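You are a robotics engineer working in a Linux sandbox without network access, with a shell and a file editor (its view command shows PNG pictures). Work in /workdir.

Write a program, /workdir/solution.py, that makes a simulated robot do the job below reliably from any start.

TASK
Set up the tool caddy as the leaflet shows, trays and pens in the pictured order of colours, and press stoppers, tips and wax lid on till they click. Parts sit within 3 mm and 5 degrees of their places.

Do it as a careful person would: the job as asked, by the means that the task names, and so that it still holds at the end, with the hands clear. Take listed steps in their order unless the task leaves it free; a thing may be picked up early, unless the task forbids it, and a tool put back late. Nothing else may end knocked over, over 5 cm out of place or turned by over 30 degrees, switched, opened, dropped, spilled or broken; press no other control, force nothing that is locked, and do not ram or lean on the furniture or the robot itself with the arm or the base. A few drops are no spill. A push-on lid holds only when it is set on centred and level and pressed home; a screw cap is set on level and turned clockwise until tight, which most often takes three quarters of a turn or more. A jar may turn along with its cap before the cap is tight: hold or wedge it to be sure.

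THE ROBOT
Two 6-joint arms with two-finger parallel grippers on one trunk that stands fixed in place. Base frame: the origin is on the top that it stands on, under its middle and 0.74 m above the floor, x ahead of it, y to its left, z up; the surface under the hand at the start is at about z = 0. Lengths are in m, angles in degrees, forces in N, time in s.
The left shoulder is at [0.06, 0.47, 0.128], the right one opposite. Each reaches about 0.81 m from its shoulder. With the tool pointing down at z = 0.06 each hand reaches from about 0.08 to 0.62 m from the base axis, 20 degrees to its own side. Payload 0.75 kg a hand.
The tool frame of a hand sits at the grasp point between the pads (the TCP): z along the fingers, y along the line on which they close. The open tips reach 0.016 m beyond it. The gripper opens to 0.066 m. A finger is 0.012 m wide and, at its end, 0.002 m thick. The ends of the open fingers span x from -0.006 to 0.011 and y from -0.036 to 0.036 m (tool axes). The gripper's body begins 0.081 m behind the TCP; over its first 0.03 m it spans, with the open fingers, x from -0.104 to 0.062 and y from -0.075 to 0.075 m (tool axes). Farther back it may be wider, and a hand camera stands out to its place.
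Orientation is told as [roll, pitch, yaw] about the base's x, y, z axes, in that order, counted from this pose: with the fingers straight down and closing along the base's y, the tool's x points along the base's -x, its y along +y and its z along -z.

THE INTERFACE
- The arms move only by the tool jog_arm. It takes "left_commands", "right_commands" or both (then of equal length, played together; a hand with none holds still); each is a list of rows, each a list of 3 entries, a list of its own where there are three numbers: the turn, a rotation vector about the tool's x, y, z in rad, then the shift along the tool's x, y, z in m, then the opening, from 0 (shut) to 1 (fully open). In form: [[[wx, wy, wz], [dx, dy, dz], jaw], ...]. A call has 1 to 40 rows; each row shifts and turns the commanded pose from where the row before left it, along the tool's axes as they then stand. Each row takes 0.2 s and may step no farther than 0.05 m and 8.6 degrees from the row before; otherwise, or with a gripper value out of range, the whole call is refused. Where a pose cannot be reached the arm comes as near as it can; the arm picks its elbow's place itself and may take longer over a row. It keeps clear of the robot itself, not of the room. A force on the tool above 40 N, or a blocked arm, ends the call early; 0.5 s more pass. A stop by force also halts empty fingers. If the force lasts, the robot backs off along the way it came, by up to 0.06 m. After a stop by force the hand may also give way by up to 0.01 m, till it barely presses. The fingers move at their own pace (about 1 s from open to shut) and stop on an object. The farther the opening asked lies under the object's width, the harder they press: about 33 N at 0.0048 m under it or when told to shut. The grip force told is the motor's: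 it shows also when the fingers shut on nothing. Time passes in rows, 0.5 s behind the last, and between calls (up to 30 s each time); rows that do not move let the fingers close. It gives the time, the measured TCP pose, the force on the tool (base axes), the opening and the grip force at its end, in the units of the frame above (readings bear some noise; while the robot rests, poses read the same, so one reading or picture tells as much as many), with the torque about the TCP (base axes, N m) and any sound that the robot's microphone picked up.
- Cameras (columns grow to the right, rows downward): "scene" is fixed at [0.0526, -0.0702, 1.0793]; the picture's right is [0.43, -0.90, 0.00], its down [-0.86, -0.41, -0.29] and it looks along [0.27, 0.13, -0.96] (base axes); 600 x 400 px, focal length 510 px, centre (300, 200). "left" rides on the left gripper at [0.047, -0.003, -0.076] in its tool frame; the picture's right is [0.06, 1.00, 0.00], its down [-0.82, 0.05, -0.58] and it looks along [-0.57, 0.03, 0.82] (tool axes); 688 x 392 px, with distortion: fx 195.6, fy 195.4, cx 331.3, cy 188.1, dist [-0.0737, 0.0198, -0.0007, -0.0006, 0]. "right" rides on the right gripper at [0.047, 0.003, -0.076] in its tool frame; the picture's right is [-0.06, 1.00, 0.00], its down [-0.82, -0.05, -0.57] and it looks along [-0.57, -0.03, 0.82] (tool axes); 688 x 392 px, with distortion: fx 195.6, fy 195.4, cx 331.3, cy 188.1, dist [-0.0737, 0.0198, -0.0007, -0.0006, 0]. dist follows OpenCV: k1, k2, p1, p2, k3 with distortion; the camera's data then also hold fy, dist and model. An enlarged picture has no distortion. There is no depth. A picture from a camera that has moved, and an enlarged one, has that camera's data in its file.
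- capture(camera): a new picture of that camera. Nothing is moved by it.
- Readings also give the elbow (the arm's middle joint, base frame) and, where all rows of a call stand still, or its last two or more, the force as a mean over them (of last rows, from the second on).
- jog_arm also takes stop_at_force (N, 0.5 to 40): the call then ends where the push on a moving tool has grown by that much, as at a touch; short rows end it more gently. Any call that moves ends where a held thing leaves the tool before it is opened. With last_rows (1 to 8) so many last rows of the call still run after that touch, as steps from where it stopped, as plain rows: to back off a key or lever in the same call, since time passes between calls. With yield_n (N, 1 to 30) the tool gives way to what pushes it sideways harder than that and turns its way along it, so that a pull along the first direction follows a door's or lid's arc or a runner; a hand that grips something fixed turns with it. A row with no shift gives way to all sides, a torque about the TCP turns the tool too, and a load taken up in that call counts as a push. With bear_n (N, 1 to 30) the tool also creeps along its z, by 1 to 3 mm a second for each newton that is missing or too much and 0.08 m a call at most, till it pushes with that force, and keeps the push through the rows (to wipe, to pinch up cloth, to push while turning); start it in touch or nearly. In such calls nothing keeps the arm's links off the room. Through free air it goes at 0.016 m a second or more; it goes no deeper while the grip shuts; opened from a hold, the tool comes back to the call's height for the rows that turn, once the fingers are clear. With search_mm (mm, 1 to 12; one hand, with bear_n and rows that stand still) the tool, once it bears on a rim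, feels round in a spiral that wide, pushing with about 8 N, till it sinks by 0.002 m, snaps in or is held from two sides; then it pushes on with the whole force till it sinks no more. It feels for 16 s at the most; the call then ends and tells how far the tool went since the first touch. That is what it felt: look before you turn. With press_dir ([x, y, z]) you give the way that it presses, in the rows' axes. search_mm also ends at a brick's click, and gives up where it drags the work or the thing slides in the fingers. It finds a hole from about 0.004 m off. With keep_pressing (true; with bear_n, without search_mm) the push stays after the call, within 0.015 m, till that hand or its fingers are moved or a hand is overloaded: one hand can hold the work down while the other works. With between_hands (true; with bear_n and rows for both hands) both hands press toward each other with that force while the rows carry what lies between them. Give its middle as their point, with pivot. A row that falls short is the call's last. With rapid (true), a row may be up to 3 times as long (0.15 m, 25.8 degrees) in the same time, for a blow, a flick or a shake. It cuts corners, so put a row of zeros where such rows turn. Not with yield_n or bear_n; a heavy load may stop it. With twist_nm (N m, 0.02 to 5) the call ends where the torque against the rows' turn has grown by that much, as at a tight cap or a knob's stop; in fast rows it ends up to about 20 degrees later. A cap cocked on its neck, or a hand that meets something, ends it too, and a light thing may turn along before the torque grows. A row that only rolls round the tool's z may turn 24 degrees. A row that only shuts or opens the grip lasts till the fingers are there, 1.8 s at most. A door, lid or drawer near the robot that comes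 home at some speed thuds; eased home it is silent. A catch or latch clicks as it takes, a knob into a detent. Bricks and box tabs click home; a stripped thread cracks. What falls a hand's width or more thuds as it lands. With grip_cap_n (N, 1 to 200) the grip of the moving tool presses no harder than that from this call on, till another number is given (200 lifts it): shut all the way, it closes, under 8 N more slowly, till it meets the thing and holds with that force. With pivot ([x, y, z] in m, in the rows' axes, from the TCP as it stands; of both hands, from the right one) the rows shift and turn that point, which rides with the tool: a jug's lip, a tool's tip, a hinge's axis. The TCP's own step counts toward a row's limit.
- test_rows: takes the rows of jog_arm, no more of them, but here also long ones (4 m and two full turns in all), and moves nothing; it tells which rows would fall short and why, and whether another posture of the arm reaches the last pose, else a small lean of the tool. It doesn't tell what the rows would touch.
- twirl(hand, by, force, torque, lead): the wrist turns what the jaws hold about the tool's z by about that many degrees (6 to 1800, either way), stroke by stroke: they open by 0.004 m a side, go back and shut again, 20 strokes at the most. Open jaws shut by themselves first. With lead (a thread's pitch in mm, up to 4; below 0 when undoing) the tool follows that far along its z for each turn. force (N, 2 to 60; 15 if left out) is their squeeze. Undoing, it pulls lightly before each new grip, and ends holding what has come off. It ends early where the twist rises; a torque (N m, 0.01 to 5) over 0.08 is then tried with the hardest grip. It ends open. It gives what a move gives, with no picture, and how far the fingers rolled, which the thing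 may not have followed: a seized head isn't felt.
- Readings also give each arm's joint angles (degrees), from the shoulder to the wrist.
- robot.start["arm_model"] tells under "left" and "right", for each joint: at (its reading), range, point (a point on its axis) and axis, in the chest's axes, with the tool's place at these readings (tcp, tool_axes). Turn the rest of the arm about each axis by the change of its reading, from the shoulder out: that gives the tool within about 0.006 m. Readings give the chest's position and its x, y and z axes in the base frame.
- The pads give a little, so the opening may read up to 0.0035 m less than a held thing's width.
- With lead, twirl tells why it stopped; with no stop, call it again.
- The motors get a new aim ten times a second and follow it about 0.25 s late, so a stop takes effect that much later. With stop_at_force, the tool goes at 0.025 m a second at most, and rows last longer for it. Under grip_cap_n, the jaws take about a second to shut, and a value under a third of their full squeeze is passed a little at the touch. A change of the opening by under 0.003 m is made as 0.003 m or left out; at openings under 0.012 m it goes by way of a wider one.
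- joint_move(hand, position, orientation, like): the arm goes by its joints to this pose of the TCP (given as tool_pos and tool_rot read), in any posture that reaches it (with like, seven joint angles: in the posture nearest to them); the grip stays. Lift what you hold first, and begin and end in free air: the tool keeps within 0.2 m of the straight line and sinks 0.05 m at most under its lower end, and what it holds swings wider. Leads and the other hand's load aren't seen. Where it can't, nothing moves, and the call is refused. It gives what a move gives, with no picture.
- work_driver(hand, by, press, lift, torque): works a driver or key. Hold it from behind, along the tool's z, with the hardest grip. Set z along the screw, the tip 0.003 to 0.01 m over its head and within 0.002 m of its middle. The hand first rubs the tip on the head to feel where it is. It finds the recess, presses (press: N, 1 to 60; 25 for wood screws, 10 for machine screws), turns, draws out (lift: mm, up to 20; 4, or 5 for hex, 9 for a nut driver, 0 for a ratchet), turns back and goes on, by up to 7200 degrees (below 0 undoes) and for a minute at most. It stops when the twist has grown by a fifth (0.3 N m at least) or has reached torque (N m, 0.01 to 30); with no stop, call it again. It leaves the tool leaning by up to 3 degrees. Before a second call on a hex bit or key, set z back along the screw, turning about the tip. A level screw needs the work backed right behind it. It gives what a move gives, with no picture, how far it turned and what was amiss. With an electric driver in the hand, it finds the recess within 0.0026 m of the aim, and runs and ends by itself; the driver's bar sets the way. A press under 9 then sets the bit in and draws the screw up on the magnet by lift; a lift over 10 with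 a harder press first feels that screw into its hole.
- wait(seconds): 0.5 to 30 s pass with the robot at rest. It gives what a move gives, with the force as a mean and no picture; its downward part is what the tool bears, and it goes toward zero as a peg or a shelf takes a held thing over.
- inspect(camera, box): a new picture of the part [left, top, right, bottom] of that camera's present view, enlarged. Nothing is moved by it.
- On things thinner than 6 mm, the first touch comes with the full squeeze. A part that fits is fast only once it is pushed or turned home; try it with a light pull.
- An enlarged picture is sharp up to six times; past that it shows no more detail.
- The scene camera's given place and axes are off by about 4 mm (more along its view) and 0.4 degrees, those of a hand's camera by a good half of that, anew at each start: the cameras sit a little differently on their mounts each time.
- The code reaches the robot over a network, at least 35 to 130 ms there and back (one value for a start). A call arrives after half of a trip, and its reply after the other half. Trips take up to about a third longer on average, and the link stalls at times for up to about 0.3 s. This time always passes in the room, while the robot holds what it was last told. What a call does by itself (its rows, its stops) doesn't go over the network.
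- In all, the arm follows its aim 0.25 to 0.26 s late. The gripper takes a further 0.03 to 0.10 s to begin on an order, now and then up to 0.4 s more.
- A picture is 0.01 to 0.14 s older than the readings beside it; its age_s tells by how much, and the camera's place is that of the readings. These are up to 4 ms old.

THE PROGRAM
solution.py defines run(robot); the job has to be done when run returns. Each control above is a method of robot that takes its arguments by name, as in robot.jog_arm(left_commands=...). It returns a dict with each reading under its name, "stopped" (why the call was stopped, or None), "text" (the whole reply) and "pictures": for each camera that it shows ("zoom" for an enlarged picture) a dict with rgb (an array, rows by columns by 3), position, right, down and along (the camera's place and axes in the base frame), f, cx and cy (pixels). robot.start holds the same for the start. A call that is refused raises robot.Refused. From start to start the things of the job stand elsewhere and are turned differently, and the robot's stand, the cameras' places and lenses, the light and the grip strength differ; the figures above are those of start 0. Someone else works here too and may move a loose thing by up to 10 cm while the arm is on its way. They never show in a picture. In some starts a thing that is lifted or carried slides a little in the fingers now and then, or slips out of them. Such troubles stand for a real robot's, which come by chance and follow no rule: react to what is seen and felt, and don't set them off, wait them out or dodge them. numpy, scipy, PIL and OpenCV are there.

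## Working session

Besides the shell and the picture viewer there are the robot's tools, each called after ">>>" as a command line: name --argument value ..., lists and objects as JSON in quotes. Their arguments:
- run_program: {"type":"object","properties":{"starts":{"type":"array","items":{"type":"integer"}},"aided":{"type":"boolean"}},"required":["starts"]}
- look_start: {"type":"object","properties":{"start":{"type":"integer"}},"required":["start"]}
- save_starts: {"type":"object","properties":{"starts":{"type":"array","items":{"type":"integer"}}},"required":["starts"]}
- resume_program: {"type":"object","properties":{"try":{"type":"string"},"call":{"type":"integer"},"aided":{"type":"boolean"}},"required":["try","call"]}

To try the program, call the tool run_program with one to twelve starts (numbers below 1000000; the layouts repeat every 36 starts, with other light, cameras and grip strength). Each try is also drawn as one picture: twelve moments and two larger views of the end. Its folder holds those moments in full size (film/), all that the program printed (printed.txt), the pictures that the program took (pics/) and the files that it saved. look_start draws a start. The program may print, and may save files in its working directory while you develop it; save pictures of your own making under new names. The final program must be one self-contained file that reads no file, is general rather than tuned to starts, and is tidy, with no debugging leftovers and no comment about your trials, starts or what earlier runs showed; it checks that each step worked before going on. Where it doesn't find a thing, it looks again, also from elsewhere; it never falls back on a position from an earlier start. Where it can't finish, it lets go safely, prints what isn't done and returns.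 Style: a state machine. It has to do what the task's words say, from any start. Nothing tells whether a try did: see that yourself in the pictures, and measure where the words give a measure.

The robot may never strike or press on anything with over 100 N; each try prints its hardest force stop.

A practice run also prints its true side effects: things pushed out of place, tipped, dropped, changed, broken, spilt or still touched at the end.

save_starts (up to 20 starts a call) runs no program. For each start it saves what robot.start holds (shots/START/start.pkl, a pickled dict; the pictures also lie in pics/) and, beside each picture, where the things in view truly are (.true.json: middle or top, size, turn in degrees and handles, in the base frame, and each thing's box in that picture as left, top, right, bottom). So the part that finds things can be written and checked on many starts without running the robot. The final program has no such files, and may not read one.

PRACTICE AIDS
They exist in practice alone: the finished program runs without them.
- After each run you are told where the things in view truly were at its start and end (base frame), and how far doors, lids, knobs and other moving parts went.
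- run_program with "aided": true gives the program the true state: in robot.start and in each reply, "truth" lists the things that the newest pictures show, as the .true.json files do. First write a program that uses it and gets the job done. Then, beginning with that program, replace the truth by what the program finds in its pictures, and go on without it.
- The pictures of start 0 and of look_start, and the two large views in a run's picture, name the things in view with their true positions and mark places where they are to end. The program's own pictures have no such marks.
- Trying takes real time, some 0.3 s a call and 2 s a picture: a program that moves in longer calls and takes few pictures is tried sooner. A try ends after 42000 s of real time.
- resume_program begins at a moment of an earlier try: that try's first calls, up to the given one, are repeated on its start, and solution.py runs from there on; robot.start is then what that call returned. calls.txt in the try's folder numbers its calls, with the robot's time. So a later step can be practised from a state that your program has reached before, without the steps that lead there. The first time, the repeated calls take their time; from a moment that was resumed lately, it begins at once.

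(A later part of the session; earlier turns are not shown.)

>>> run_program --starts '[4504,4541,4578,4615,4652,4689,4726,4763,4800,4837,4874,4911]'

```text
start 4504: the program ran to its end; ended at 1018 s after 606 calls; force stops 0; side effects: none; picture: runs/066_start4504/film.png
truly, at the start (base frame, m): tool caddy middle [0.314, -0.059, 0.017], turned -90.0 degrees; spouted tray middle [0.4, 0.244, 0.009], turned 52.0 degrees; spouted tray middle [0.283, 0.277, 0.009], turned 132.0 degrees; spouted tray middle [0.406, 0.356, 0.009], turned -162.0 degrees; spouted tray middle [0.158, 0.17, 0.009], turned -85.0 degrees; resin pen middle [0.417, -0.404, 0.019], turned -63.0 degrees; resin pen middle [0.373, -0.317, 0.019], turned -63.0 degrees; resin pen middle [0.396, -0.361, 0.019], turned -63.0 degrees; wax pot middle [0.443, -0.185, 0.011], turned -20.0 degrees; spout stopper middle [0.336, 0.41, 0.005], turned -13.0 degrees; spout stopper middle [0.219, 0.422, 0.005], turned -119.0 degrees; spout stopper middle [0.408, 0.148, 0.005], turned -10.0 degrees; spout stopper middle [0.548, 0.33, 0.005], turned 37.0 degrees; placer tip middle [0.177, -0.198, 0.007], turned 97.0 degrees; placer tip middle [0.229, -0.331, 0.007], turned -93.0 degrees; placer tip middle [0.266, -0.292, 0.007], turned 77.0 degrees
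truly, at the end (base frame, m): tool caddy middle [0.314, -0.059, 0.017], turned -90.0 degrees; spouted tray middle [0.288, 0.037, 0.021], turned -91.0 degrees; spouted tray middle [0.289, -0.026, 0.021], turned -91.0 degrees; spouted tray middle [0.288, -0.091, 0.021], turned -91.0 degrees; spouted tray middle [0.288, -0.154, 0.021], turned -90.0 degrees; resin pen middle [0.373, 0.037, 0.068], turned -157.0 degrees; resin pen middle [0.373, -0.023, 0.068], turned -140.0 degrees; resin pen middle [0.372, -0.083, 0.068], turned 168.0 degrees; wax pot middle [0.372, -0.156, 0.023], turned -8.0 degrees; spout stopper middle [0.325, -0.154, 0.029], turned -90.0 degrees; spout stopper middle [0.326, -0.027, 0.029], turned 90.0 degrees; spout stopper middle [0.325, -0.092, 0.029], turned 89.0 degrees; spout stopper middle [0.325, 0.037, 0.029], turned 90.0 degrees; placer tip middle [0.373, -0.023, 0.129], turned -91.0 degrees; placer tip middle [0.373, 0.037, 0.129], turned 89.0 degrees; placer tip middle [0.372, -0.083, 0.13], turned -91.0 degrees
The caddy is set up.

start 4541: the program ran to its end; ended at 1131 s after 682 calls; force stops 0; side effects: none; picture: runs/066_start4541/film.png
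truly, at the start (base frame, m): tool caddy middle [0.241, 0.197, 0.017], turned 1.0 degrees; spouted tray middle [0.23, 0.511, 0.009], turned -115.0 degrees; spouted tray middle [0.395, 0.51, 0.009], turned -6.0 degrees; spouted tray middle [0.463, 0.608, 0.009], turned 106.0 degrees; spouted tray middle [0.03, 0.27, 0.009], turned 175.0 degrees; resin pen middle [0.239, -0.12, 0.019], turned -102.0 degrees; resin pen middle [0.26, -0.024, 0.019], turned -102.0 degrees; resin pen middle [0.249, -0.073, 0.019], turned -102.0 degrees; wax pot middle [0.4, 0.072, 0.011], turned 0.0 degrees; spout stopper middle [0.276, 0.416, 0.005], turned -124.0 degrees; spout stopper middle [0.37, 0.704, 0.005], turned -179.0 degrees; spout stopper middle [0.11, 0.651, 0.005], turned -5.0 degrees; spout stopper middle [0.205, 0.385, 0.005], turned 51.0 degrees; placer tip middle [0.341, 0.333, 0.007], turned -120.0 degrees; placer tip middle [0.334, -0.175, 0.007], turned 175.0 degrees; placer tip middle [0.466, -0.158, 0.007], turned 17.0 degrees
truly, at the end (base frame, m): tool caddy middle [0.241, 0.198, 0.017], turned 1.0 degrees; spouted tray middle [0.147, 0.17, 0.021], turned 1.0 degrees; spouted tray middle [0.211, 0.171, 0.021], turned 1.0 degrees; spouted tray middle [0.274, 0.172, 0.021], turned 1.0 degrees; spouted tray middle [0.338, 0.173, 0.021], turned 1.0 degrees; resin pen middle [0.144, 0.254, 0.068], turned 94.0 degrees; resin pen middle [0.204, 0.255, 0.068], turned 161.0 degrees; resin pen middle [0.265, 0.256, 0.068], turned 156.0 degrees; wax pot middle [0.336, 0.257, 0.023], turned -121.0 degrees; spout stopper middle [0.338, 0.21, 0.029], turned -179.0 degrees; spout stopper middle [0.146, 0.207, 0.029], turned -179.0 degrees; spout stopper middle [0.274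, 0.209, 0.029], turned -179.0 degrees; spout stopper middle [0.21, 0.208, 0.029], turned 1.0 degrees; placer tip middle [0.204, 0.255, 0.129], turned -179.0 degrees; placer tip middle [0.145, 0.254, 0.129], turned -179.0 degrees; placer tip middle [0.265, 0.256, 0.129], turned 180.0 degrees
tip of the teal pen: it has moved
The caddy is set up.

start 4578: the program ran to its end; ended at 1065 s after 669 calls; force stops 0; side effects: none; picture: runs/066_start4578/film.png
truly, at the start (base frame, m): tool caddy middle [0.312, 0.034, 0.017], turned -11.0 degrees; spouted tray middle [0.285, 0.214, 0.009], turned 172.0 degrees; spouted tray middle [0.432, 0.211, 0.009], turned 174.0 degrees; spouted tray middle [0.312, 0.363, 0.009], turned -34.0 degrees; spouted tray middle [0.087, 0.158, 0.009], turned 132.0 degrees; resin pen middle [0.379, -0.352, 0.019], turned -104.0 degrees; resin pen middle [0.402, -0.257, 0.019], turned -104.0 degrees; resin pen middle [0.39, -0.305, 0.019], turned -104.0 degrees; wax pot middle [0.121, -0.078, 0.011], turned 154.0 degrees; spout stopper middle [0.351, 0.225, 0.005], turned 101.0 degrees; spout stopper middle [0.355, 0.176, 0.005], turned -2.0 degrees; spout stopper middle [0.418, 0.355, 0.005], turned -55.0 degrees; spout stopper middle [0.203, 0.368, 0.005], turned -78.0 degrees; placer tip middle [0.263, -0.103, 0.007], turned -49.0 degrees; placer tip middle [0.166, -0.187, 0.007], turned 154.0 degrees; placer tip middle [0.489, -0.297, 0.007], turned 69.0 degrees
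truly, at the end (base frame, m): tool caddy middle [0.312, 0.035, 0.017], turned -11.0 degrees; spouted tray middle [0.213, 0.028, 0.021], turned -12.0 degrees; spouted tray middle [0.276, 0.016, 0.021], turned -11.0 degrees; spouted tray middle [0.338, 0.003, 0.021], turned -12.0 degrees; spouted tray middle [0.401, -0.01, 0.021], turned -11.0 degrees; resin pen middle [0.229, 0.111, 0.068], turned 99.0 degrees; resin pen middle [0.288, 0.099, 0.068], turned 148.0 degrees; resin pen middle [0.346, 0.088, 0.068], turned 169.0 degrees; wax pot middle [0.417, 0.074, 0.023], turned 123.0 degrees; spout stopper middle [0.346, 0.039, 0.029], turned -11.0 degrees; spout stopper middle [0.408, 0.026, 0.029], turned -11.0 degrees; spout stopper middle [0.283, 0.052, 0.029], turned -12.0 degrees; spout stopper middle [0.22, 0.064, 0.029], turned -12.0 degrees; placer tip middle [0.346, 0.088, 0.129], turned 168.0 degrees; placer tip middle [0.288, 0.099, 0.129], turned 169.0 degrees; placer tip middle [0.229, 0.111, 0.129], turned -11.0 degrees
white tray: it has moved
The caddy is set up.

start 4615: the program ran to its end; ended at 1056 s after 639 calls; force stops 0; side effects: none; picture: runs/066_start4615/film.png
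truly, at the start (base frame, m): tool caddy middle [0.258, 0.087, 0.017], turned 28.0 degrees; spouted tray middle [0.466, 0.098, 0.009], turned -176.0 degrees; spouted tray middle [0.368, 0.547, 0.009], turned 93.0 degrees; spouted tray middle [0.589, 0.363, 0.009], turned 173.0 degrees; spouted tray middle [0.194, 0.327, 0.009], turned 93.0 degrees; resin pen middle [0.283, -0.238, 0.019], turned -101.0 degrees; resin pen middle [0.301, -0.142, 0.019], turned -101.0 degrees; resin pen middle [0.292, -0.191, 0.019], turned -101.0 degrees; wax pot middle [0.464, -0.074, 0.011], turned -80.0 degrees; spout stopper middle [0.395, 0.284, 0.005], turned -49.0 degrees; spout stopper middle [0.456, 0.256, 0.005], turned -161.0 degrees; spout stopper middle [0.488, 0.384, 0.005], turned -138.0 degrees; spout stopper middle [0.335, 0.425, 0.005], turned 22.0 degrees; placer tip middle [0.477, 0.002, 0.007], turned 58.0 degrees; placer tip middle [0.198, -0.175, 0.007], turned 131.0 degrees; placer tip middle [0.447, -0.163, 0.007], turned 40.0 degrees
truly, at the end (base frame, m): tool caddy middle [0.258, 0.087, 0.017], turned 28.0 degrees; spouted tray middle [0.185, 0.02, 0.021], turned 28.0 degrees; spouted tray middle [0.242, 0.05, 0.021], turned 27.0 degrees; spouted tray middle [0.298, 0.08, 0.021], turned 27.0 degrees; spouted tray middle [0.356, 0.109, 0.021], turned 28.0 degrees; resin pen middle [0.146, 0.095, 0.068], turned -162.0 degrees; resin pen middle [0.199, 0.123, 0.068], turned -131.0 degrees; resin pen middle [0.252, 0.15, 0.068], turned 168.0 degrees; wax pot middle [0.315, 0.183, 0.023], turned 84.0 degrees; spout stopper middle [0.225, 0.083, 0.029], turned -153.0 degrees; spout stopper middle [0.168, 0.053, 0.029], turned -152.0 degrees; spout stopper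 middle [0.281, 0.113, 0.029], turned -153.0 degrees; spout stopper middle [0.338, 0.141, 0.029], turned -152.0 degrees; placer tip middle [0.146, 0.095, 0.129], turned 27.0 degrees; placer tip middle [0.252, 0.15, 0.129], turned -153.0 degrees; placer tip middle [0.199, 0.123, 0.129], turned 26.0 degrees
The caddy is set up.

start 4652: the program ran to its end; ended at 936 s after 569 calls; force stops 0; side effects: none; picture: runs/066_start4652/film.png
truly, at the start (base frame, m): tool caddy middle [0.28, 0.03, 0.017], turned -90.0 degrees; spouted tray middle [0.128, 0.306, 0.009], turned -104.0 degrees; spouted tray middle [0.331, 0.3, 0.009], turned -123.0 degrees; spouted tray middle [0.29, 0.405, 0.009], turned -92.0 degrees; spouted tray middle [0.109, 0.047, 0.009], turned -151.0 degrees; resin pen middle [0.226, -0.301, 0.019], turned -100.0 degrees; resin pen middle [0.242, -0.205, 0.019], turned -100.0 degrees; resin pen middle [0.234, -0.254, 0.019], turned -100.0 degrees; wax pot middle [0.082, -0.093, 0.011], turned -90.0 degrees; spout stopper middle [0.4, 0.09, 0.005], turned -26.0 degrees; spout stopper middle [0.467, 0.394, 0.005], turned 124.0 degrees; spout stopper middle [0.395, 0.383, 0.005], turned -96.0 degrees; spout stopper middle [0.428, 0.299, 0.005], turned -149.0 degrees; placer tip middle [0.415, 0.022, 0.007], turned -117.0 degrees; placer tip middle [0.398, -0.35, 0.007], turned -138.0 degrees; placer tip middle [0.41, -0.229, 0.007], turned -101.0 degrees
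truly, at the end (base frame, m): tool caddy middle [0.28, 0.03, 0.017], turned -90.0 degrees; spouted tray middle [0.254, 0.125, 0.021], turned -90.0 degrees; spouted tray middle [0.255, 0.061, 0.021], turned -90.0 degrees; spouted tray middle [0.255, -0.003, 0.021], turned -90.0 degrees; spouted tray middle [0.255, -0.066, 0.021], turned -90.0 degrees; resin pen middle [0.338, 0.126, 0.068], turned 111.0 degrees; resin pen middle [0.338, 0.065, 0.068], turned 101.0 degrees; resin pen middle [0.338, 0.005, 0.068], turned 67.0 degrees; wax pot middle [0.338, -0.066, 0.023], turned 68.0 degrees; spout stopper middle [0.292, 0.061, 0.029], turned 90.0 degrees; spout stopper middle [0.292, -0.066, 0.029], turned 90.0 degrees; spout stopper middle [0.292, -0.003, 0.029], turned 89.0 degrees; spout stopper middle [0.291, 0.125, 0.029], turned 90.0 degrees; placer tip middle [0.338, 0.005, 0.129], turned 90.0 degrees; placer tip middle [0.338, 0.066, 0.129], turned -91.0 degrees; placer tip middle [0.339, 0.126, 0.129], turned -91.0 degrees
The caddy is set up.

start 4689: the program ran to its end; ended at 944 s after 586 calls; force stops 0; side effects: none; picture: runs/066_start4689/film.png
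truly, at the start (base frame, m): tool caddy middle [0.25, -0.067, 0.017], turned -172.0 degrees; spouted tray middle [0.346, 0.302, 0.009], turned -71.0 degrees; spouted tray middle [0.461, 0.121, 0.009], turned -9.0 degrees; spouted tray middle [0.495, 0.407, 0.009], turned -119.0 degrees; spouted tray middle [0.304, 0.17, 0.009], turned -91.0 degrees; resin pen middle [0.236, -0.4, 0.019], turned -105.0 degrees; resin pen middle [0.261, -0.306, 0.019], turned -105.0 degrees; resin pen middle [0.248, -0.354, 0.019], turned -105.0 degrees; wax pot middle [0.19, -0.221, 0.011], turned -102.0 degrees; spout stopper middle [0.219, 0.144, 0.005], turned -100.0 degrees; spout stopper middle [0.247, 0.102, 0.005], turned 123.0 degrees; spout stopper middle [0.443, -0.05, 0.005], turned -6.0 degrees; spout stopper middle [0.318, 0.089, 0.005], turned 167.0 degrees; placer tip middle [0.398, 0.162, 0.007], turned -108.0 degrees; placer tip middle [0.266, -0.246, 0.007], turned 86.0 degrees; wax pot lid middle [0.137, 0.091, 0.006], turned -24.0 degrees
truly, at the end (base frame, m): tool caddy middle [0.251, -0.067, 0.017], turned -172.0 degrees; spouted tray middle [0.341, -0.028, 0.021], turned -172.0 degrees; spouted tray middle [0.278, -0.037, 0.021], turned -172.0 degrees; spouted tray middle [0.215, -0.046, 0.021], turned -172.0 degrees; spouted tray middle [0.152, -0.055, 0.021], turned -172.0 degrees; resin pen middle [0.354, -0.111, 0.068], turned 37.0 degrees; resin pen middle [0.295, -0.12, 0.068], turned 31.0 degrees; resin pen middle [0.235, -0.128, 0.068], turned -149.0 degrees; wax pot middle [0.164, -0.139, 0.023], turned 142.0 degrees; spout stopper middle [0.283, -0.074, 0.029], turned 8.0 degrees; spout stopper middle [0.22, -0.082, 0.029], turned 7.0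 degrees; spout stopper middle [0.157, -0.092, 0.029], turned -172.0 degrees; spout stopper middle [0.346, -0.065, 0.029], turned 8.0 degrees; placer tip middle [0.295, -0.12, 0.129], turned -172.0 degrees; placer tip middle [0.235, -0.128, 0.129], turned -172.0 degrees; placer tip middle [0.354, -0.111, 0.129], turned -172.0 degrees
white tray: it has moved
The caddy is set up.

start 4726: the program ran to its end; ended at 1213 s after 790 calls; force stops 0; side effects: none; picture: runs/066_start4726/film.png
truly, at the start (base frame, m): tool caddy middle [0.365, -0.003, 0.017], turned -100.0 degrees; spouted tray middle [0.52, 0.391, 0.009], turned 59.0 degrees; spouted tray middle [0.371, 0.266, 0.009], turned 75.0 degrees; spouted tray middle [0.395, 0.463, 0.009], turned 127.0 degrees; spouted tray middle [0.178, 0.105, 0.009], turned -51.0 degrees; resin pen middle [0.242, -0.397, 0.019], turned -82.0 degrees; resin pen middle [0.228, -0.3, 0.019], turned -82.0 degrees; resin pen middle [0.235, -0.35, 0.019], turned -82.0 degrees; wax pot middle [0.209, -0.17, 0.011], turned 129.0 degrees; spout stopper middle [0.269, 0.199, 0.005], turned -143.0 degrees; spout stopper middle [0.461, 0.214, 0.005], turned -179.0 degrees; spout stopper middle [0.333, 0.348, 0.005], turned -10.0 degrees; spout stopper middle [0.161, 0.204, 0.005], turned 40.0 degrees; placer tip middle [0.204, -0.064, 0.007], turned 124.0 degrees; placer tip middle [0.29, -0.238, 0.007], turned 49.0 degrees; placer tip middle [0.41, -0.37, 0.007], turned 61.0 degrees
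truly, at the end (base frame, m): tool caddy middle [0.366, -0.003, 0.017], turned -101.0 degrees; spouted tray middle [0.359, 0.096, 0.021], turned -100.0 degrees; spouted tray middle [0.346, 0.034, 0.021], turned -100.0 degrees; spouted tray middle [0.334, -0.029, 0.021], turned -101.0 degrees; spouted tray middle [0.322, -0.091, 0.021], turned -100.0 degrees; resin pen middle [0.441, 0.08, 0.068], turned 85.0 degrees; resin pen middle [0.429, 0.022, 0.068], turned 115.0 degrees; resin pen middle [0.418, -0.037, 0.068], turned 157.0 degrees; wax pot middle [0.405, -0.107, 0.023], turned 128.0 degrees; spout stopper middle [0.395, 0.089, 0.029], turned 79.0 degrees; spout stopper middle [0.383, 0.027, 0.029], turned 80.0 degrees; spout stopper middle [0.358, -0.098, 0.029], turned 80.0 degrees; spout stopper middle [0.37, -0.036, 0.029], turned 79.0 degrees; placer tip middle [0.418, -0.038, 0.129], turned -101.0 degrees; placer tip middle [0.441, 0.08, 0.129], turned 79.0 degrees; placer tip middle [0.429, 0.022, 0.129], turned -101.0 degrees
green tray: it doesn't go home
tip of the purple pen: it has moved
The caddy is set up.

start 4763: the program ran to its end; ended at 1027 s after 632 calls; force stops 0; side effects: none; picture: runs/066_start4763/film.png
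truly, at the start (base frame, m): tool caddy middle [0.33, 0.08, 0.017], turned -90.0 degrees; spouted tray middle [0.068, 0.181, 0.009], turned 39.0 degrees; spouted tray middle [0.6, 0.4, 0.009], turned -61.0 degrees; spouted tray middle [0.221, 0.483, 0.009], turned 148.0 degrees; spouted tray middle [0.332, 0.321, 0.009], turned 148.0 degrees; resin pen middle [0.314, -0.307, 0.019], turned -85.0 degrees; resin pen middle [0.305, -0.21, 0.019], turned -85.0 degrees; resin pen middle [0.31, -0.26, 0.019], turned -85.0 degrees; wax pot middle [0.32, -0.105, 0.011], turned 160.0 degrees; spout stopper middle [0.506, 0.289, 0.005], turned -125.0 degrees; spout stopper middle [0.439, 0.436, 0.005], turned -149.0 degrees; spout stopper middle [0.464, 0.215, 0.005], turned 5.0 degrees; spout stopper middle [0.426, 0.341, 0.005], turned 17.0 degrees; placer tip middle [0.46, 0.08, 0.007], turned 58.0 degrees; placer tip middle [0.409, -0.221, 0.007], turned 143.0 degrees; placer tip middle [0.211, -0.198, 0.007], turned 101.0 degrees
truly, at the end (base frame, m): tool caddy middle [0.33, 0.08, 0.017], turned -90.0 degrees; spouted tray middle [0.304, 0.176, 0.021], turned -90.0 degrees; spouted tray middle [0.305, 0.111, 0.021], turned -90.0 degrees; spouted tray middle [0.304, 0.047, 0.021], turned -90.0 degrees; spouted tray middle [0.304, -0.016, 0.021], turned -90.0 degrees; resin pen middle [0.388, 0.176, 0.068], turned 158.0 degrees; resin pen middle [0.388, 0.116, 0.068], turned 127.0 degrees; resin pen middle [0.388, 0.056, 0.068], turned 83.0 degrees; wax pot middle [0.388, -0.016, 0.023], turned -40.0 degrees; spout stopper middle [0.341, 0.176, 0.029], turned 90.0 degrees; spout stopper middle [0.341, 0.047, 0.029], turned 90.0 degrees; spout stopper middle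 [0.341, -0.016, 0.029], turned 90.0 degrees; spout stopper middle [0.342, 0.111, 0.029], turned 90.0 degrees; placer tip middle [0.388, 0.116, 0.129], turned -89.0 degrees; placer tip middle [0.388, 0.176, 0.129], turned -91.0 degrees; placer tip middle [0.388, 0.056, 0.129], turned -90.0 degrees
pink tray: the fingers didn't close on it
The caddy is set up.

start 4800: the program ran to its end; ended at 998 s after 605 calls; force stops 0; side effects: none; picture: runs/066_start4800/film.png
truly, at the start (base frame, m): tool caddy middle [0.342, -0.012, 0.017], turned -87.0 degrees; spouted tray middle [0.382, 0.282, 0.009], turned -53.0 degrees; spouted tray middle [0.169, 0.194, 0.009], turned -178.0 degrees; spouted tray middle [0.178, 0.328, 0.009], turned 18.0 degrees; spouted tray middle [0.154, -0.001, 0.009], turned 86.0 degrees; resin pen middle [0.226, -0.35, 0.019], turned -117.0 degrees; resin pen middle [0.271, -0.263, 0.019], turned -117.0 degrees; resin pen middle [0.248, -0.308, 0.019], turned -117.0 degrees; wax pot middle [0.467, -0.144, 0.011], turned -85.0 degrees; spout stopper middle [0.486, -0.087, 0.005], turned -90.0 degrees; spout stopper middle [0.549, 0.224, 0.005], turned -176.0 degrees; spout stopper middle [0.363, 0.163, 0.005], turned 49.0 degrees; spout stopper middle [0.519, 0.173, 0.005], turned 59.0 degrees; placer tip middle [0.315, -0.184, 0.007], turned -105.0 degrees; placer tip middle [0.386, -0.341, 0.007], turned -59.0 degrees; placer tip middle [0.394, -0.482, 0.007], turned -84.0 degrees
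truly, at the end (base frame, m): tool caddy middle [0.342, -0.012, 0.017], turned -87.0 degrees; spouted tray middle [0.31, 0.083, 0.021], turned -87.0 degrees; spouted tray middle [0.314, 0.018, 0.021], turned -87.0 degrees; spouted tray middle [0.317, -0.045, 0.021], turned -87.0 degrees; spouted tray middle [0.322, -0.11, 0.021], turned -87.0 degrees; resin pen middle [0.393, 0.087, 0.068], turned -176.0 degrees; resin pen middle [0.397, 0.027, 0.068], turned 113.0 degrees; resin pen middle [0.401, -0.033, 0.068], turned 58.0 degrees; wax pot middle [0.404, -0.105, 0.023], turned -153.0 degrees; spout stopper middle [0.359, -0.107, 0.029], turned 93.0 degrees; spout stopper middle [0.347, 0.085, 0.029], turned 93.0 degrees; spout stopper middle [0.354, -0.043, 0.029], turned 93.0 degrees; spout stopper middle [0.351, 0.02, 0.029], turned 93.0 degrees; placer tip middle [0.401, -0.033, 0.129], turned -87.0 degrees; placer tip middle [0.397, 0.027, 0.129], turned -87.0 degrees; placer tip middle [0.393, 0.087, 0.129], turned 93.0 degrees
The caddy is set up.

start 4837: the program ran to its end; ended at 934 s after 581 calls; force stops 0; side effects: none; picture: runs/066_start4837/film.png
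truly, at the start (base frame, m): tool caddy middle [0.331, -0.042, 0.017], turned -91.0 degrees; spouted tray middle [0.389, 0.214, 0.009], turned 26.0 degrees; spouted tray middle [0.463, 0.094, 0.009], turned 178.0 degrees; spouted tray middle [0.569, 0.308, 0.009], turned 110.0 degrees; spouted tray middle [0.121, 0.289, 0.009], turned 162.0 degrees; resin pen middle [0.24, -0.375, 0.019], turned -114.0 degrees; resin pen middle [0.279, -0.285, 0.019], turned -114.0 degrees; resin pen middle [0.259, -0.331, 0.019], turned -114.0 degrees; wax pot middle [0.208, -0.186, 0.011], turned -104.0 degrees; spout stopper middle [0.324, 0.149, 0.005], turned -1.0 degrees; spout stopper middle [0.265, 0.173, 0.005], turned -50.0 degrees; spout stopper middle [0.332, 0.312, 0.005], turned 78.0 degrees; spout stopper middle [0.267, 0.298, 0.005], turned -127.0 degrees; placer tip middle [0.32, -0.223, 0.007], turned -155.0 degrees; placer tip middle [0.475, -0.319, 0.007], turned 47.0 degrees; placer tip middle [0.381, -0.29, 0.007], turned -176.0 degrees
truly, at the end (base frame, m): tool caddy middle [0.331, -0.042, 0.017], turned -91.0 degrees; spouted tray middle [0.308, 0.054, 0.021], turned -91.0 degrees; spouted tray middle [0.307, -0.01, 0.021], turned -91.0 degrees; spouted tray middle [0.305, -0.074, 0.021], turned -91.0 degrees; spouted tray middle [0.305, -0.138, 0.021], turned -91.0 degrees; resin pen middle [0.391, 0.053, 0.068], turned 28.0 degrees; resin pen middle [0.39, -0.007, 0.068], turned 82.0 degrees; resin pen middle [0.389, -0.067, 0.068], turned -125.0 degrees; wax pot middle [0.388, -0.138, 0.023], turned -4.0 degrees; spout stopper middle [0.344, -0.011, 0.029], turned 89.0 degrees; spout stopper middle [0.342, -0.075, 0.029], turned 89.0 degrees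; spout stopper middle [0.342, -0.139, 0.029], turned 89.0 degrees; spout stopper middle [0.345, 0.053, 0.029], turned 89.0 degrees; placer tip middle [0.39, -0.007, 0.129], turned -92.0 degrees; placer tip middle [0.391, 0.053, 0.129], turned -91.0 degrees; placer tip middle [0.389, -0.067, 0.13], turned -91.0 degrees
green tray: it has moved
The caddy is set up.

start 4874: the program ran to its end; ended at 1550 s after 1099 calls; force stops 0; side effects: none; picture: runs/066_start4874/film.png
truly, at the start (base frame, m): tool caddy middle [0.28, 0.03, 0.017], turned -90.0 degrees; spouted tray middle [0.446, 0.479, 0.009], turned 100.0 degrees; spouted tray middle [0.419, 0.348, 0.009], turned -31.0 degrees; spouted tray middle [0.269, 0.468, 0.009], turned -99.0 degrees; spouted tray middle [0.203, 0.231, 0.009], turned -64.0 degrees; resin pen middle [0.257, -0.319, 0.019], turned -90.0 degrees; resin pen middle [0.257, -0.221, 0.019], turned -90.0 degrees; resin pen middle [0.257, -0.271, 0.019], turned -90.0 degrees; wax pot middle [0.084, 0.011, 0.011], turned -96.0 degrees; spout stopper middle [0.4, 0.187, 0.005], turned -7.0 degrees; spout stopper middle [0.282, 0.389, 0.005], turned 46.0 degrees; spout stopper middle [0.31, 0.202, 0.005], turned -162.0 degrees; spout stopper middle [0.391, -0.007, 0.005], turned 106.0 degrees; placer tip middle [0.286, -0.156, 0.007], turned -152.0 degrees; placer tip middle [0.285, -0.402, 0.007], turned -110.0 degrees; placer tip middle [0.085, -0.24, 0.007], turned 62.0 degrees
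truly, at the end (base frame, m): tool caddy middle [0.28, 0.03, 0.017], turned -90.0 degrees; spouted tray middle [0.255, 0.126, 0.021], turned -90.0 degrees; spouted tray middle [0.255, 0.062, 0.021], turned -90.0 degrees; spouted tray middle [0.254, -0.002, 0.021], turned -90.0 degrees; spouted tray middle [0.254, -0.066, 0.021], turned -90.0 degrees; resin pen middle [0.339, 0.127, 0.068], turned 99.0 degrees; resin pen middle [0.338, 0.066, 0.068], turned 73.0 degrees; resin pen middle [0.339, 0.006, 0.068], turned 112.0 degrees; wax pot middle [0.358, -0.162, 0.011], turned 158.0 degrees; spout stopper middle [0.292, 0.126, 0.029], turned 90.0 degrees; spout stopper middle [0.291, -0.003, 0.029], turned 90.0 degrees; spout stopper middle [0.291, -0.067, 0.029], turned 90.0 degrees; spout stopper middle [0.292, 0.062, 0.029], turned 90.0 degrees; placer tip middle [0.339, 0.006, 0.129], turned -91.0 degrees; placer tip middle [0.339, 0.127, 0.129], turned 90.0 degrees; placer tip middle [0.338, 0.066, 0.129], turned -89.0 degrees
wax pot: it has moved
lid of the wax pot: the wax pot isn't as it should be
lid of the wax pot: the wax pot isn't as it should be
wax pot: it was not where it was thought to be
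wax pot: it was not where it was thought to be
wax pot: it was not where it was thought to be
wax pot: it was not where it was thought to be
wax pot: it was not where it was thought to be
wax pot: it was not where it was thought to be
wax pot: it was not where it was thought to be
wax pot: it was not where it was thought to be
wax pot: it was not where it was thought to be
wax pot: it was not where it was thought to be
wax pot: it was not where it was thought to be
Not done: wax pot, lid of the wax pot

start 4911: the program ran to its end; ended at 1084 s after 656 calls; force stops 0; side effects: none; picture: runs/066_start4911/film.png
truly, at the start (base frame, m): tool caddy middle [0.349, 0.023, 0.017], turned -95.0 degrees; spouted tray middle [0.427, 0.316, 0.009], turned -153.0 degrees; spouted tray middle [0.322, 0.247, 0.009], turned 156.0 degrees; spouted tray middle [0.256, 0.368, 0.009], turned -80.0 degrees; spouted tray middle [0.302, 0.495, 0.009], turned -36.0 degrees; resin pen middle [0.349, -0.349, 0.019], turned -84.0 degrees; resin pen middle [0.339, -0.252, 0.019], turned -84.0 degrees; resin pen middle [0.344, -0.301, 0.019], turned -84.0 degrees; wax pot middle [0.181, 0.122, 0.011], turned 65.0 degrees; spout stopper middle [0.45, 0.423, 0.005], turned 102.0 degrees; spout stopper middle [0.083, 0.111, 0.005], turned -35.0 degrees; spout stopper middle [0.444, 0.206, 0.005], turned -123.0 degrees; spout stopper middle [0.204, 0.271, 0.005], turned 135.0 degrees; placer tip middle [0.18, -0.062, 0.007], turned 144.0 degrees; placer tip middle [0.531, -0.207, 0.007], turned 179.0 degrees; placer tip middle [0.531, -0.279, 0.007], turned 31.0 degrees
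truly, at the end (base frame, m): tool caddy middle [0.349, 0.023, 0.017], turned -95.0 degrees; spouted tray middle [0.333, 0.12, 0.021], turned -95.0 degrees; spouted tray middle [0.327, 0.057, 0.021], turned -95.0 degrees; spouted tray middle [0.321, -0.006, 0.021], turned -95.0 degrees; spouted tray middle [0.315, -0.071, 0.021], turned -95.0 degrees; resin pen middle [0.416, 0.113, 0.068], turned 107.0 degrees; resin pen middle [0.41, 0.053, 0.068], turned 106.0 degrees; resin pen middle [0.405, -0.007, 0.068], turned 93.0 degrees; wax pot middle [0.399, -0.078, 0.023], turned 0.0 degrees; spout stopper middle [0.352, -0.074, 0.029], turned 85.0 degrees; spout stopper middle [0.358, -0.01, 0.029], turned 84.0 degrees; spout stopper middle [0.369, 0.117, 0.029], turned 85.0 degrees; spout stopper middle [0.364, 0.053, 0.029], turned 85.0 degrees; placer tip middle [0.405, -0.007, 0.129], turned -95.0 degrees; placer tip middle [0.416, 0.113, 0.129], turned 84.0 degrees; placer tip middle [0.41, 0.053, 0.129], turned 85.0 degrees
The caddy is set up.
```

View /workdir/runs/066_start4874/film.png

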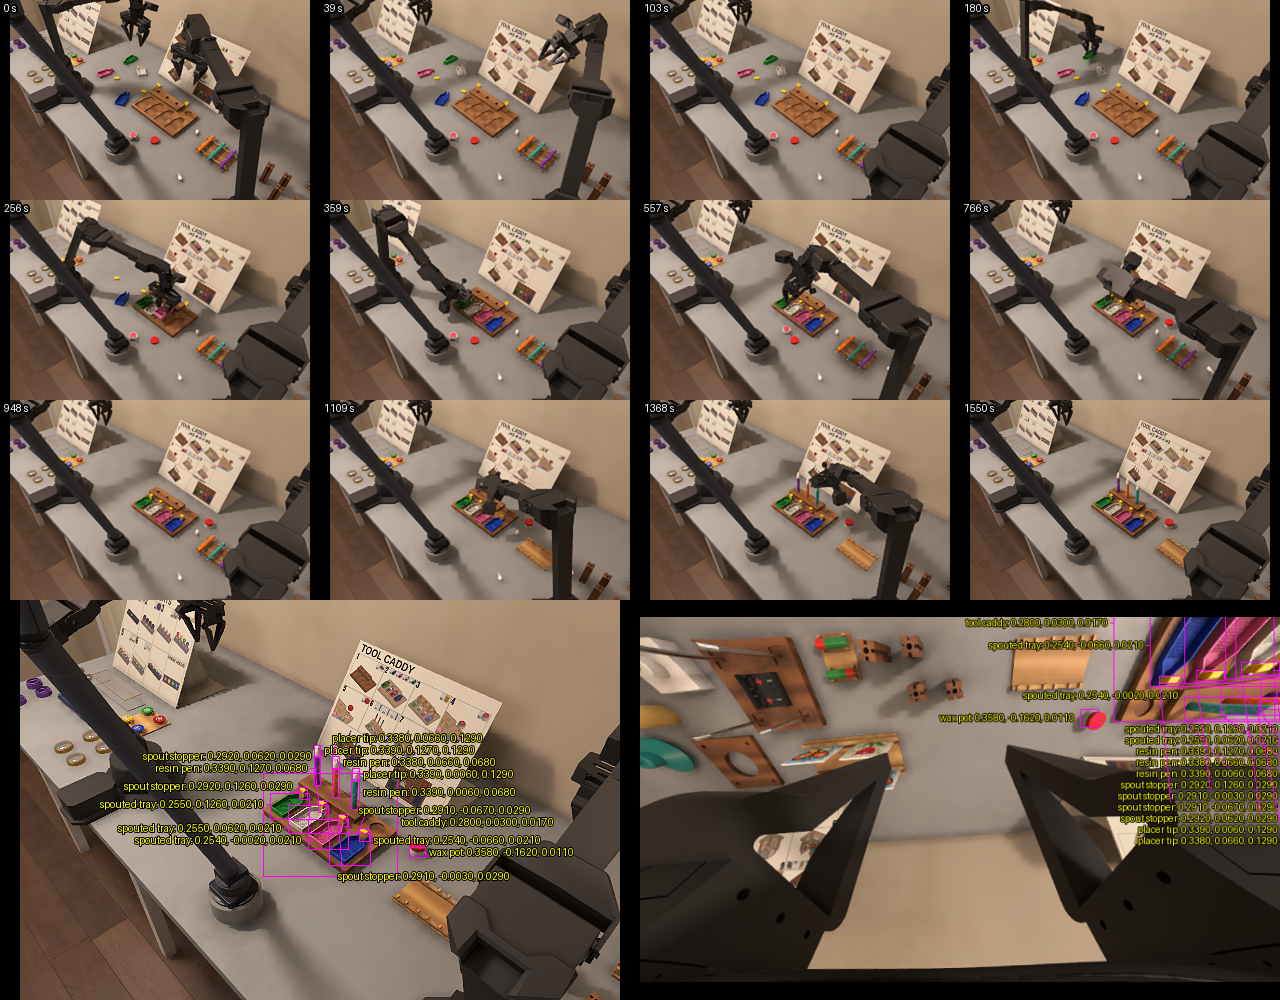

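```bash
cd /workdir && sed -n 130,296p src/look.py
```

```text
            raise Setback("the leaflet is not in sight")
        world.leaflet = T
        behind = apply(T, SHEET[1] * Y)[0]
        world.wall = find_wall(views, [world.screen(v) for v in views], behind, world.middle) or behind + 0.03

    def read_orders(self):
        """The colours of the trays and of the pens as the leaflet shows them, from left to right."""
        leaflet, used = self.world.leaflet, []
        row = apply(leaflet, on_sheet([(40, 200), (385, 200), (385, 297), (40, 297)]))
        best = {TRAY: (None, 0.0), PEN: (None, 0.0)}
        for _ in range(5):
            arm = self.watch(row.mean(0), 0.3, (15, 30, 45, 60), facing=leaflet[:3, 2], used=used)
            view = arm.look(row)
            for kind, drawn in ((TRAY, TRAYS_DRAWN), (PEN, PENS_DRAWN)):
                best[kind] = max(best[kind], read_order(view, leaflet, kind, drawn), key=lambda o: o[1])
            trace("orders", view.number, *best.values())
            if all(sure > 0.8 for _, sure in best.values()):
                break
        if any(sure < 0.2 for _, sure in best.values()):
            raise Setback("the leaflet's colours can't be read")
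        return best[TRAY][0], best[PEN][0]

    # The parts

    def find_parts(self, views, least=GOOD_MERIT):
        """Notes where the views of a sweep show the parts whose places aren't known."""
        world = self.world
        missing = [t for t in world.things if t.T is None]
        for kind, colour in sorted(dict.fromkeys((t.kind, t.colour) for t in missing), key=lambda k: k[1] == "white"):
            masks = [world.screen(v) for v in views]
            for rests in (kind.rests[:1], kind.rests):
                things = [t for t in missing if (t.kind, t.colour) == (kind, colour) and t.T is None]
                fits = [f for v, mask in zip(views, masks) if things for f in sightings(v, kind, colour, mask, rests)]
                for fit in fits:
                    fit.middle = apply(fit.T, kind.middle)
                    fit.merit -= 0.2 * sum(k is kind and np.linalg.norm(fit.middle - m) < 0.02 for k, m in self.refuted)
                for fit in sorted(fits, key=lambda f: -f.merit):
                    taken = any(t.kind is kind and t.T is not None and np.linalg.norm(fit.middle - t.middle) < 0.02
                                for t in world.things)
                    if things and fit.merit > least and world.in_area(fit.middle) and not taken:
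                        trace("found", kind.name, colour, fit.merit, fit.middle * 1000)
                        world.put(things.pop(0), fit.T)

    def examine(self, thing):
        """Takes close looks at a loose part till its pose is plain; if it has gone, wider ones round its place."""
        world, kind = self.world, thing.kind
        size, misses, used = np.linalg.norm(kind.half), 0, []
        for _ in range(6):
            distance, within = (0.3, 0.16) if misses else (0.15 + size, 0.02)
            middle = thing.middle
            arm = self.watch(middle + 0.012 * Z, distance, (0, 15, 30), [thing], used=used)
            view = arm.look(middle + level(circle(size + within, count=8), 0))
            mask = world.screen(view, [thing])
            fits = sightings(view, kind, thing.colour, mask, kind.rests, middle, within)
            stayed = judged(view, kind, fit_resting(view, kind, thing.T, 0.003, mask), 0.7, mask)
            fit = max(fits + [stayed] * (stayed.score > 0.75), key=lambda f: f.merit, default=None)
            trace("examine", thing.name, view.number, *[f"{f.merit:.2f}/{f.lead:.2f}" for f in fits + [stayed]])
            if fit and fit.merit > GOOD_MERIT:
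                trace_fit("examine " + thing.name, view, fit, thing.T)
                same_way_up = abs(fit.T[2, 2] - thing.T[2, 2]) < 0.5
                world.put(thing, fit.T)
                if not misses and same_way_up and fit.lead > 0.04 and fit.score > (0.8, 0.72)[len(used) > 2]:
                    return True
                misses = 0
            else:
                misses += 1
                if misses > 2:
                    break
        self.refuted.append((kind, thing.middle))
        thing.T = None
        return False

    def lying(self, arm, thing):
        """Fits a part that lies under the open hand."""
        view = arm.look(thing.corners(0.008))
        fit = fit_resting(view, thing.kind, thing.T, 0.003, finger_mask(view), self.world.bodies([thing]), 0.0008)
        trace_fit("lying " + thing.name, view, fit, thing.T)
        return fit

    def held(self, arm, doubt=0.0003):
        """Measures the hold on a part, which is known to within doubt unless it has slid; tells whether it was seen."""
        kind = arm.thing.kind
        view = arm.look(apply(arm.tool() @ arm.hold, kind.corners + 0.004 * np.sign(kind.corners - kind.middle)))
        tool, pads = arm.tool(view.q), inv(arm.hold) @ pose(None, FINGER_END)
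        fingers = [(finger_shapes(view.opening + 0.003), tool)]

        def fit_from(turned, shift, turn, slide=0.0, change=np.eye(4)):
            guess = tool @ arm.hold @ pads @ pose(ry(turned * RAD)) @ inv(pads) @ change
            prior = spread([shift, min(shift, 0.001), shift], [min(turn, 2), turn, min(turn, 2)], inv(change) @ pads)
            return fit_pose([view], kind.group, guess, freed(prior, 4 * turn * (kind is TIP)),
                            min(0.003, 0.001 + shift), fingers, slide=slide)

        fit = fit_from(0, doubt, 1500 * doubt)
        trace_fit("held " + arm.thing.name, view, fit, tool @ arm.hold)
        for enough, turns, slides in ((0.85, (0, -12, 12, -25, 25), (0, 0.008)),
                                      (0.72, range(-70, 71, 10), (0.006, 0.016))):
            if fit.score < enough:
                tries = [fit_from(turned, 0.004, 6, slide) for turned in turns for slide in slides]
                tries.append(fit_from(0, 0.002, 2, 0.0, pose(None, 0.005 * Z)))
                best = best_fit(tries + [fit_from(0, 0.004, 6, 0.006, twin) for twin in kind.twins if kind is PEN])
                if best.score > fit.score + 0.12:
                    fit = best
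                    trace_fit("slid " + arm.thing.name, view, best, tool @ arm.hold)
        if fit.score > FAIR_FIT:
            arm.hold = inv(tool) @ fit.T
        return fit.score > FAIR_FIT

    def host_in(self, view, host):
        """The pose of the part that a held part goes on; as it was last seen, where the held one hides it."""
        prior = spread([0.0006, 0.0006, 0.00002], [1.5, 1.5, 0.1] if host.kind is PEN else 0.6)
        blockers = self.world.bodies([host]) + view.held
        fit = fit_pose([view], host.kind.group, host.T, prior, 0.003, blockers, [finger_mask(view)])
        trace_fit("host " + host.name, view, fit, host.T)
        if sum(map(len, fit.traces)) < 30:
            return host.T
        if fit.score < FAIR_FIT:
            raise Setback(f"the {host.name} isn't as it should be")
        return fit.T

    def seated_in(self, view, thing):
        """Fits a part at its place on the caddy."""
        aside = 0.002 if thing.kind is TIP else 0.001
        prior = freed(spread([aside, aside, 0.002], 2.5), 10 * (thing.kind is TIP))
        guesses = [thing.T @ pose(rz(turn * RAD)) for turn in ((0, -15, 15) if thing.kind is TIP else (0,))]
        blockers, masks = self.world.bodies([thing]), [finger_mask(view)]
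        fit = best_fit(fit_pose([view], thing.kind.group, T, prior, 0.003, blockers, masks) for T in guesses)
        trace_fit("seated " + thing.name, view, fit, thing.kind.nearest(self.world.place_of(thing), fit.T))
        return fit

    def in_place(self, thing):
        """The best fit of a part at its place, from up to three sides."""
        best, used, tilts = Fit(thing.T), [], (30, 45) if thing.kind is TIP else (45, 60)
        while len(used) < 3 and best.score < 0.8:
            arm = self.watch(thing.middle + 0.02 * Z, 0.16, tilts, [thing], used=used)
            view = arm.look(thing.corners(0.025))
            before = self.world.caddy
            self.caddy_in(view, 0.002, [] if thing.seated else [(thing.kind.shape, thing.T)])
            change = self.world.caddy @ inv(before)
            best.T, thing.T = change @ best.T, thing.T if thing.seated else change @ thing.T
            best = best_fit([best, self.seated_in(view, thing)])
        return best

    def blade(self, tip):
        """How far a seated tip's blade is turned from where it was thought to be, as seen from straight above."""
        arm = self.watch(tip.middle + 0.012 * Z, 0.125, (0, 10, 20, 30), [tip], facing=10 * Z)
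        view = arm.look(tip.corners(0.002))
        fit = self.seated_in(view, tip)
        if fit.score < FAIR_FIT:
            raise Setback("its blade can't be made out")
        return blade_turn(view, shifted(tip.T, (apply(fit.T, tip.kind.middle) - tip.middle) * [1, 1, 0]))

    def doubtful(self):
        """The seated parts that two views of the whole caddy don't bear out."""
        world, used = self.world, []
        left = [t for t in world.things if t.seated]
        for _ in range(2):
            middle, front = apply(world.caddy, [0, 0, 0.06]), -world.caddy[:3, 1]
            arm = self.watch(middle, 0.28, (30, 45), world.things, facing=front, used=used)
            view = arm.look(np.vstack([apply(world.caddy, CADDY.corners)] + [t.corners() for t in left]))
            if not self.caddy_in(view, 0.003):
                self.find_caddy()
                continue
            fits = [(t, self.seated_in(view, t)) for t in left]
            left = [t for t, fit in fits if fit.score < 0.8 or gap(fit.T, t.T)[0] > 0.003]
            if not left:
                break
        return left
```

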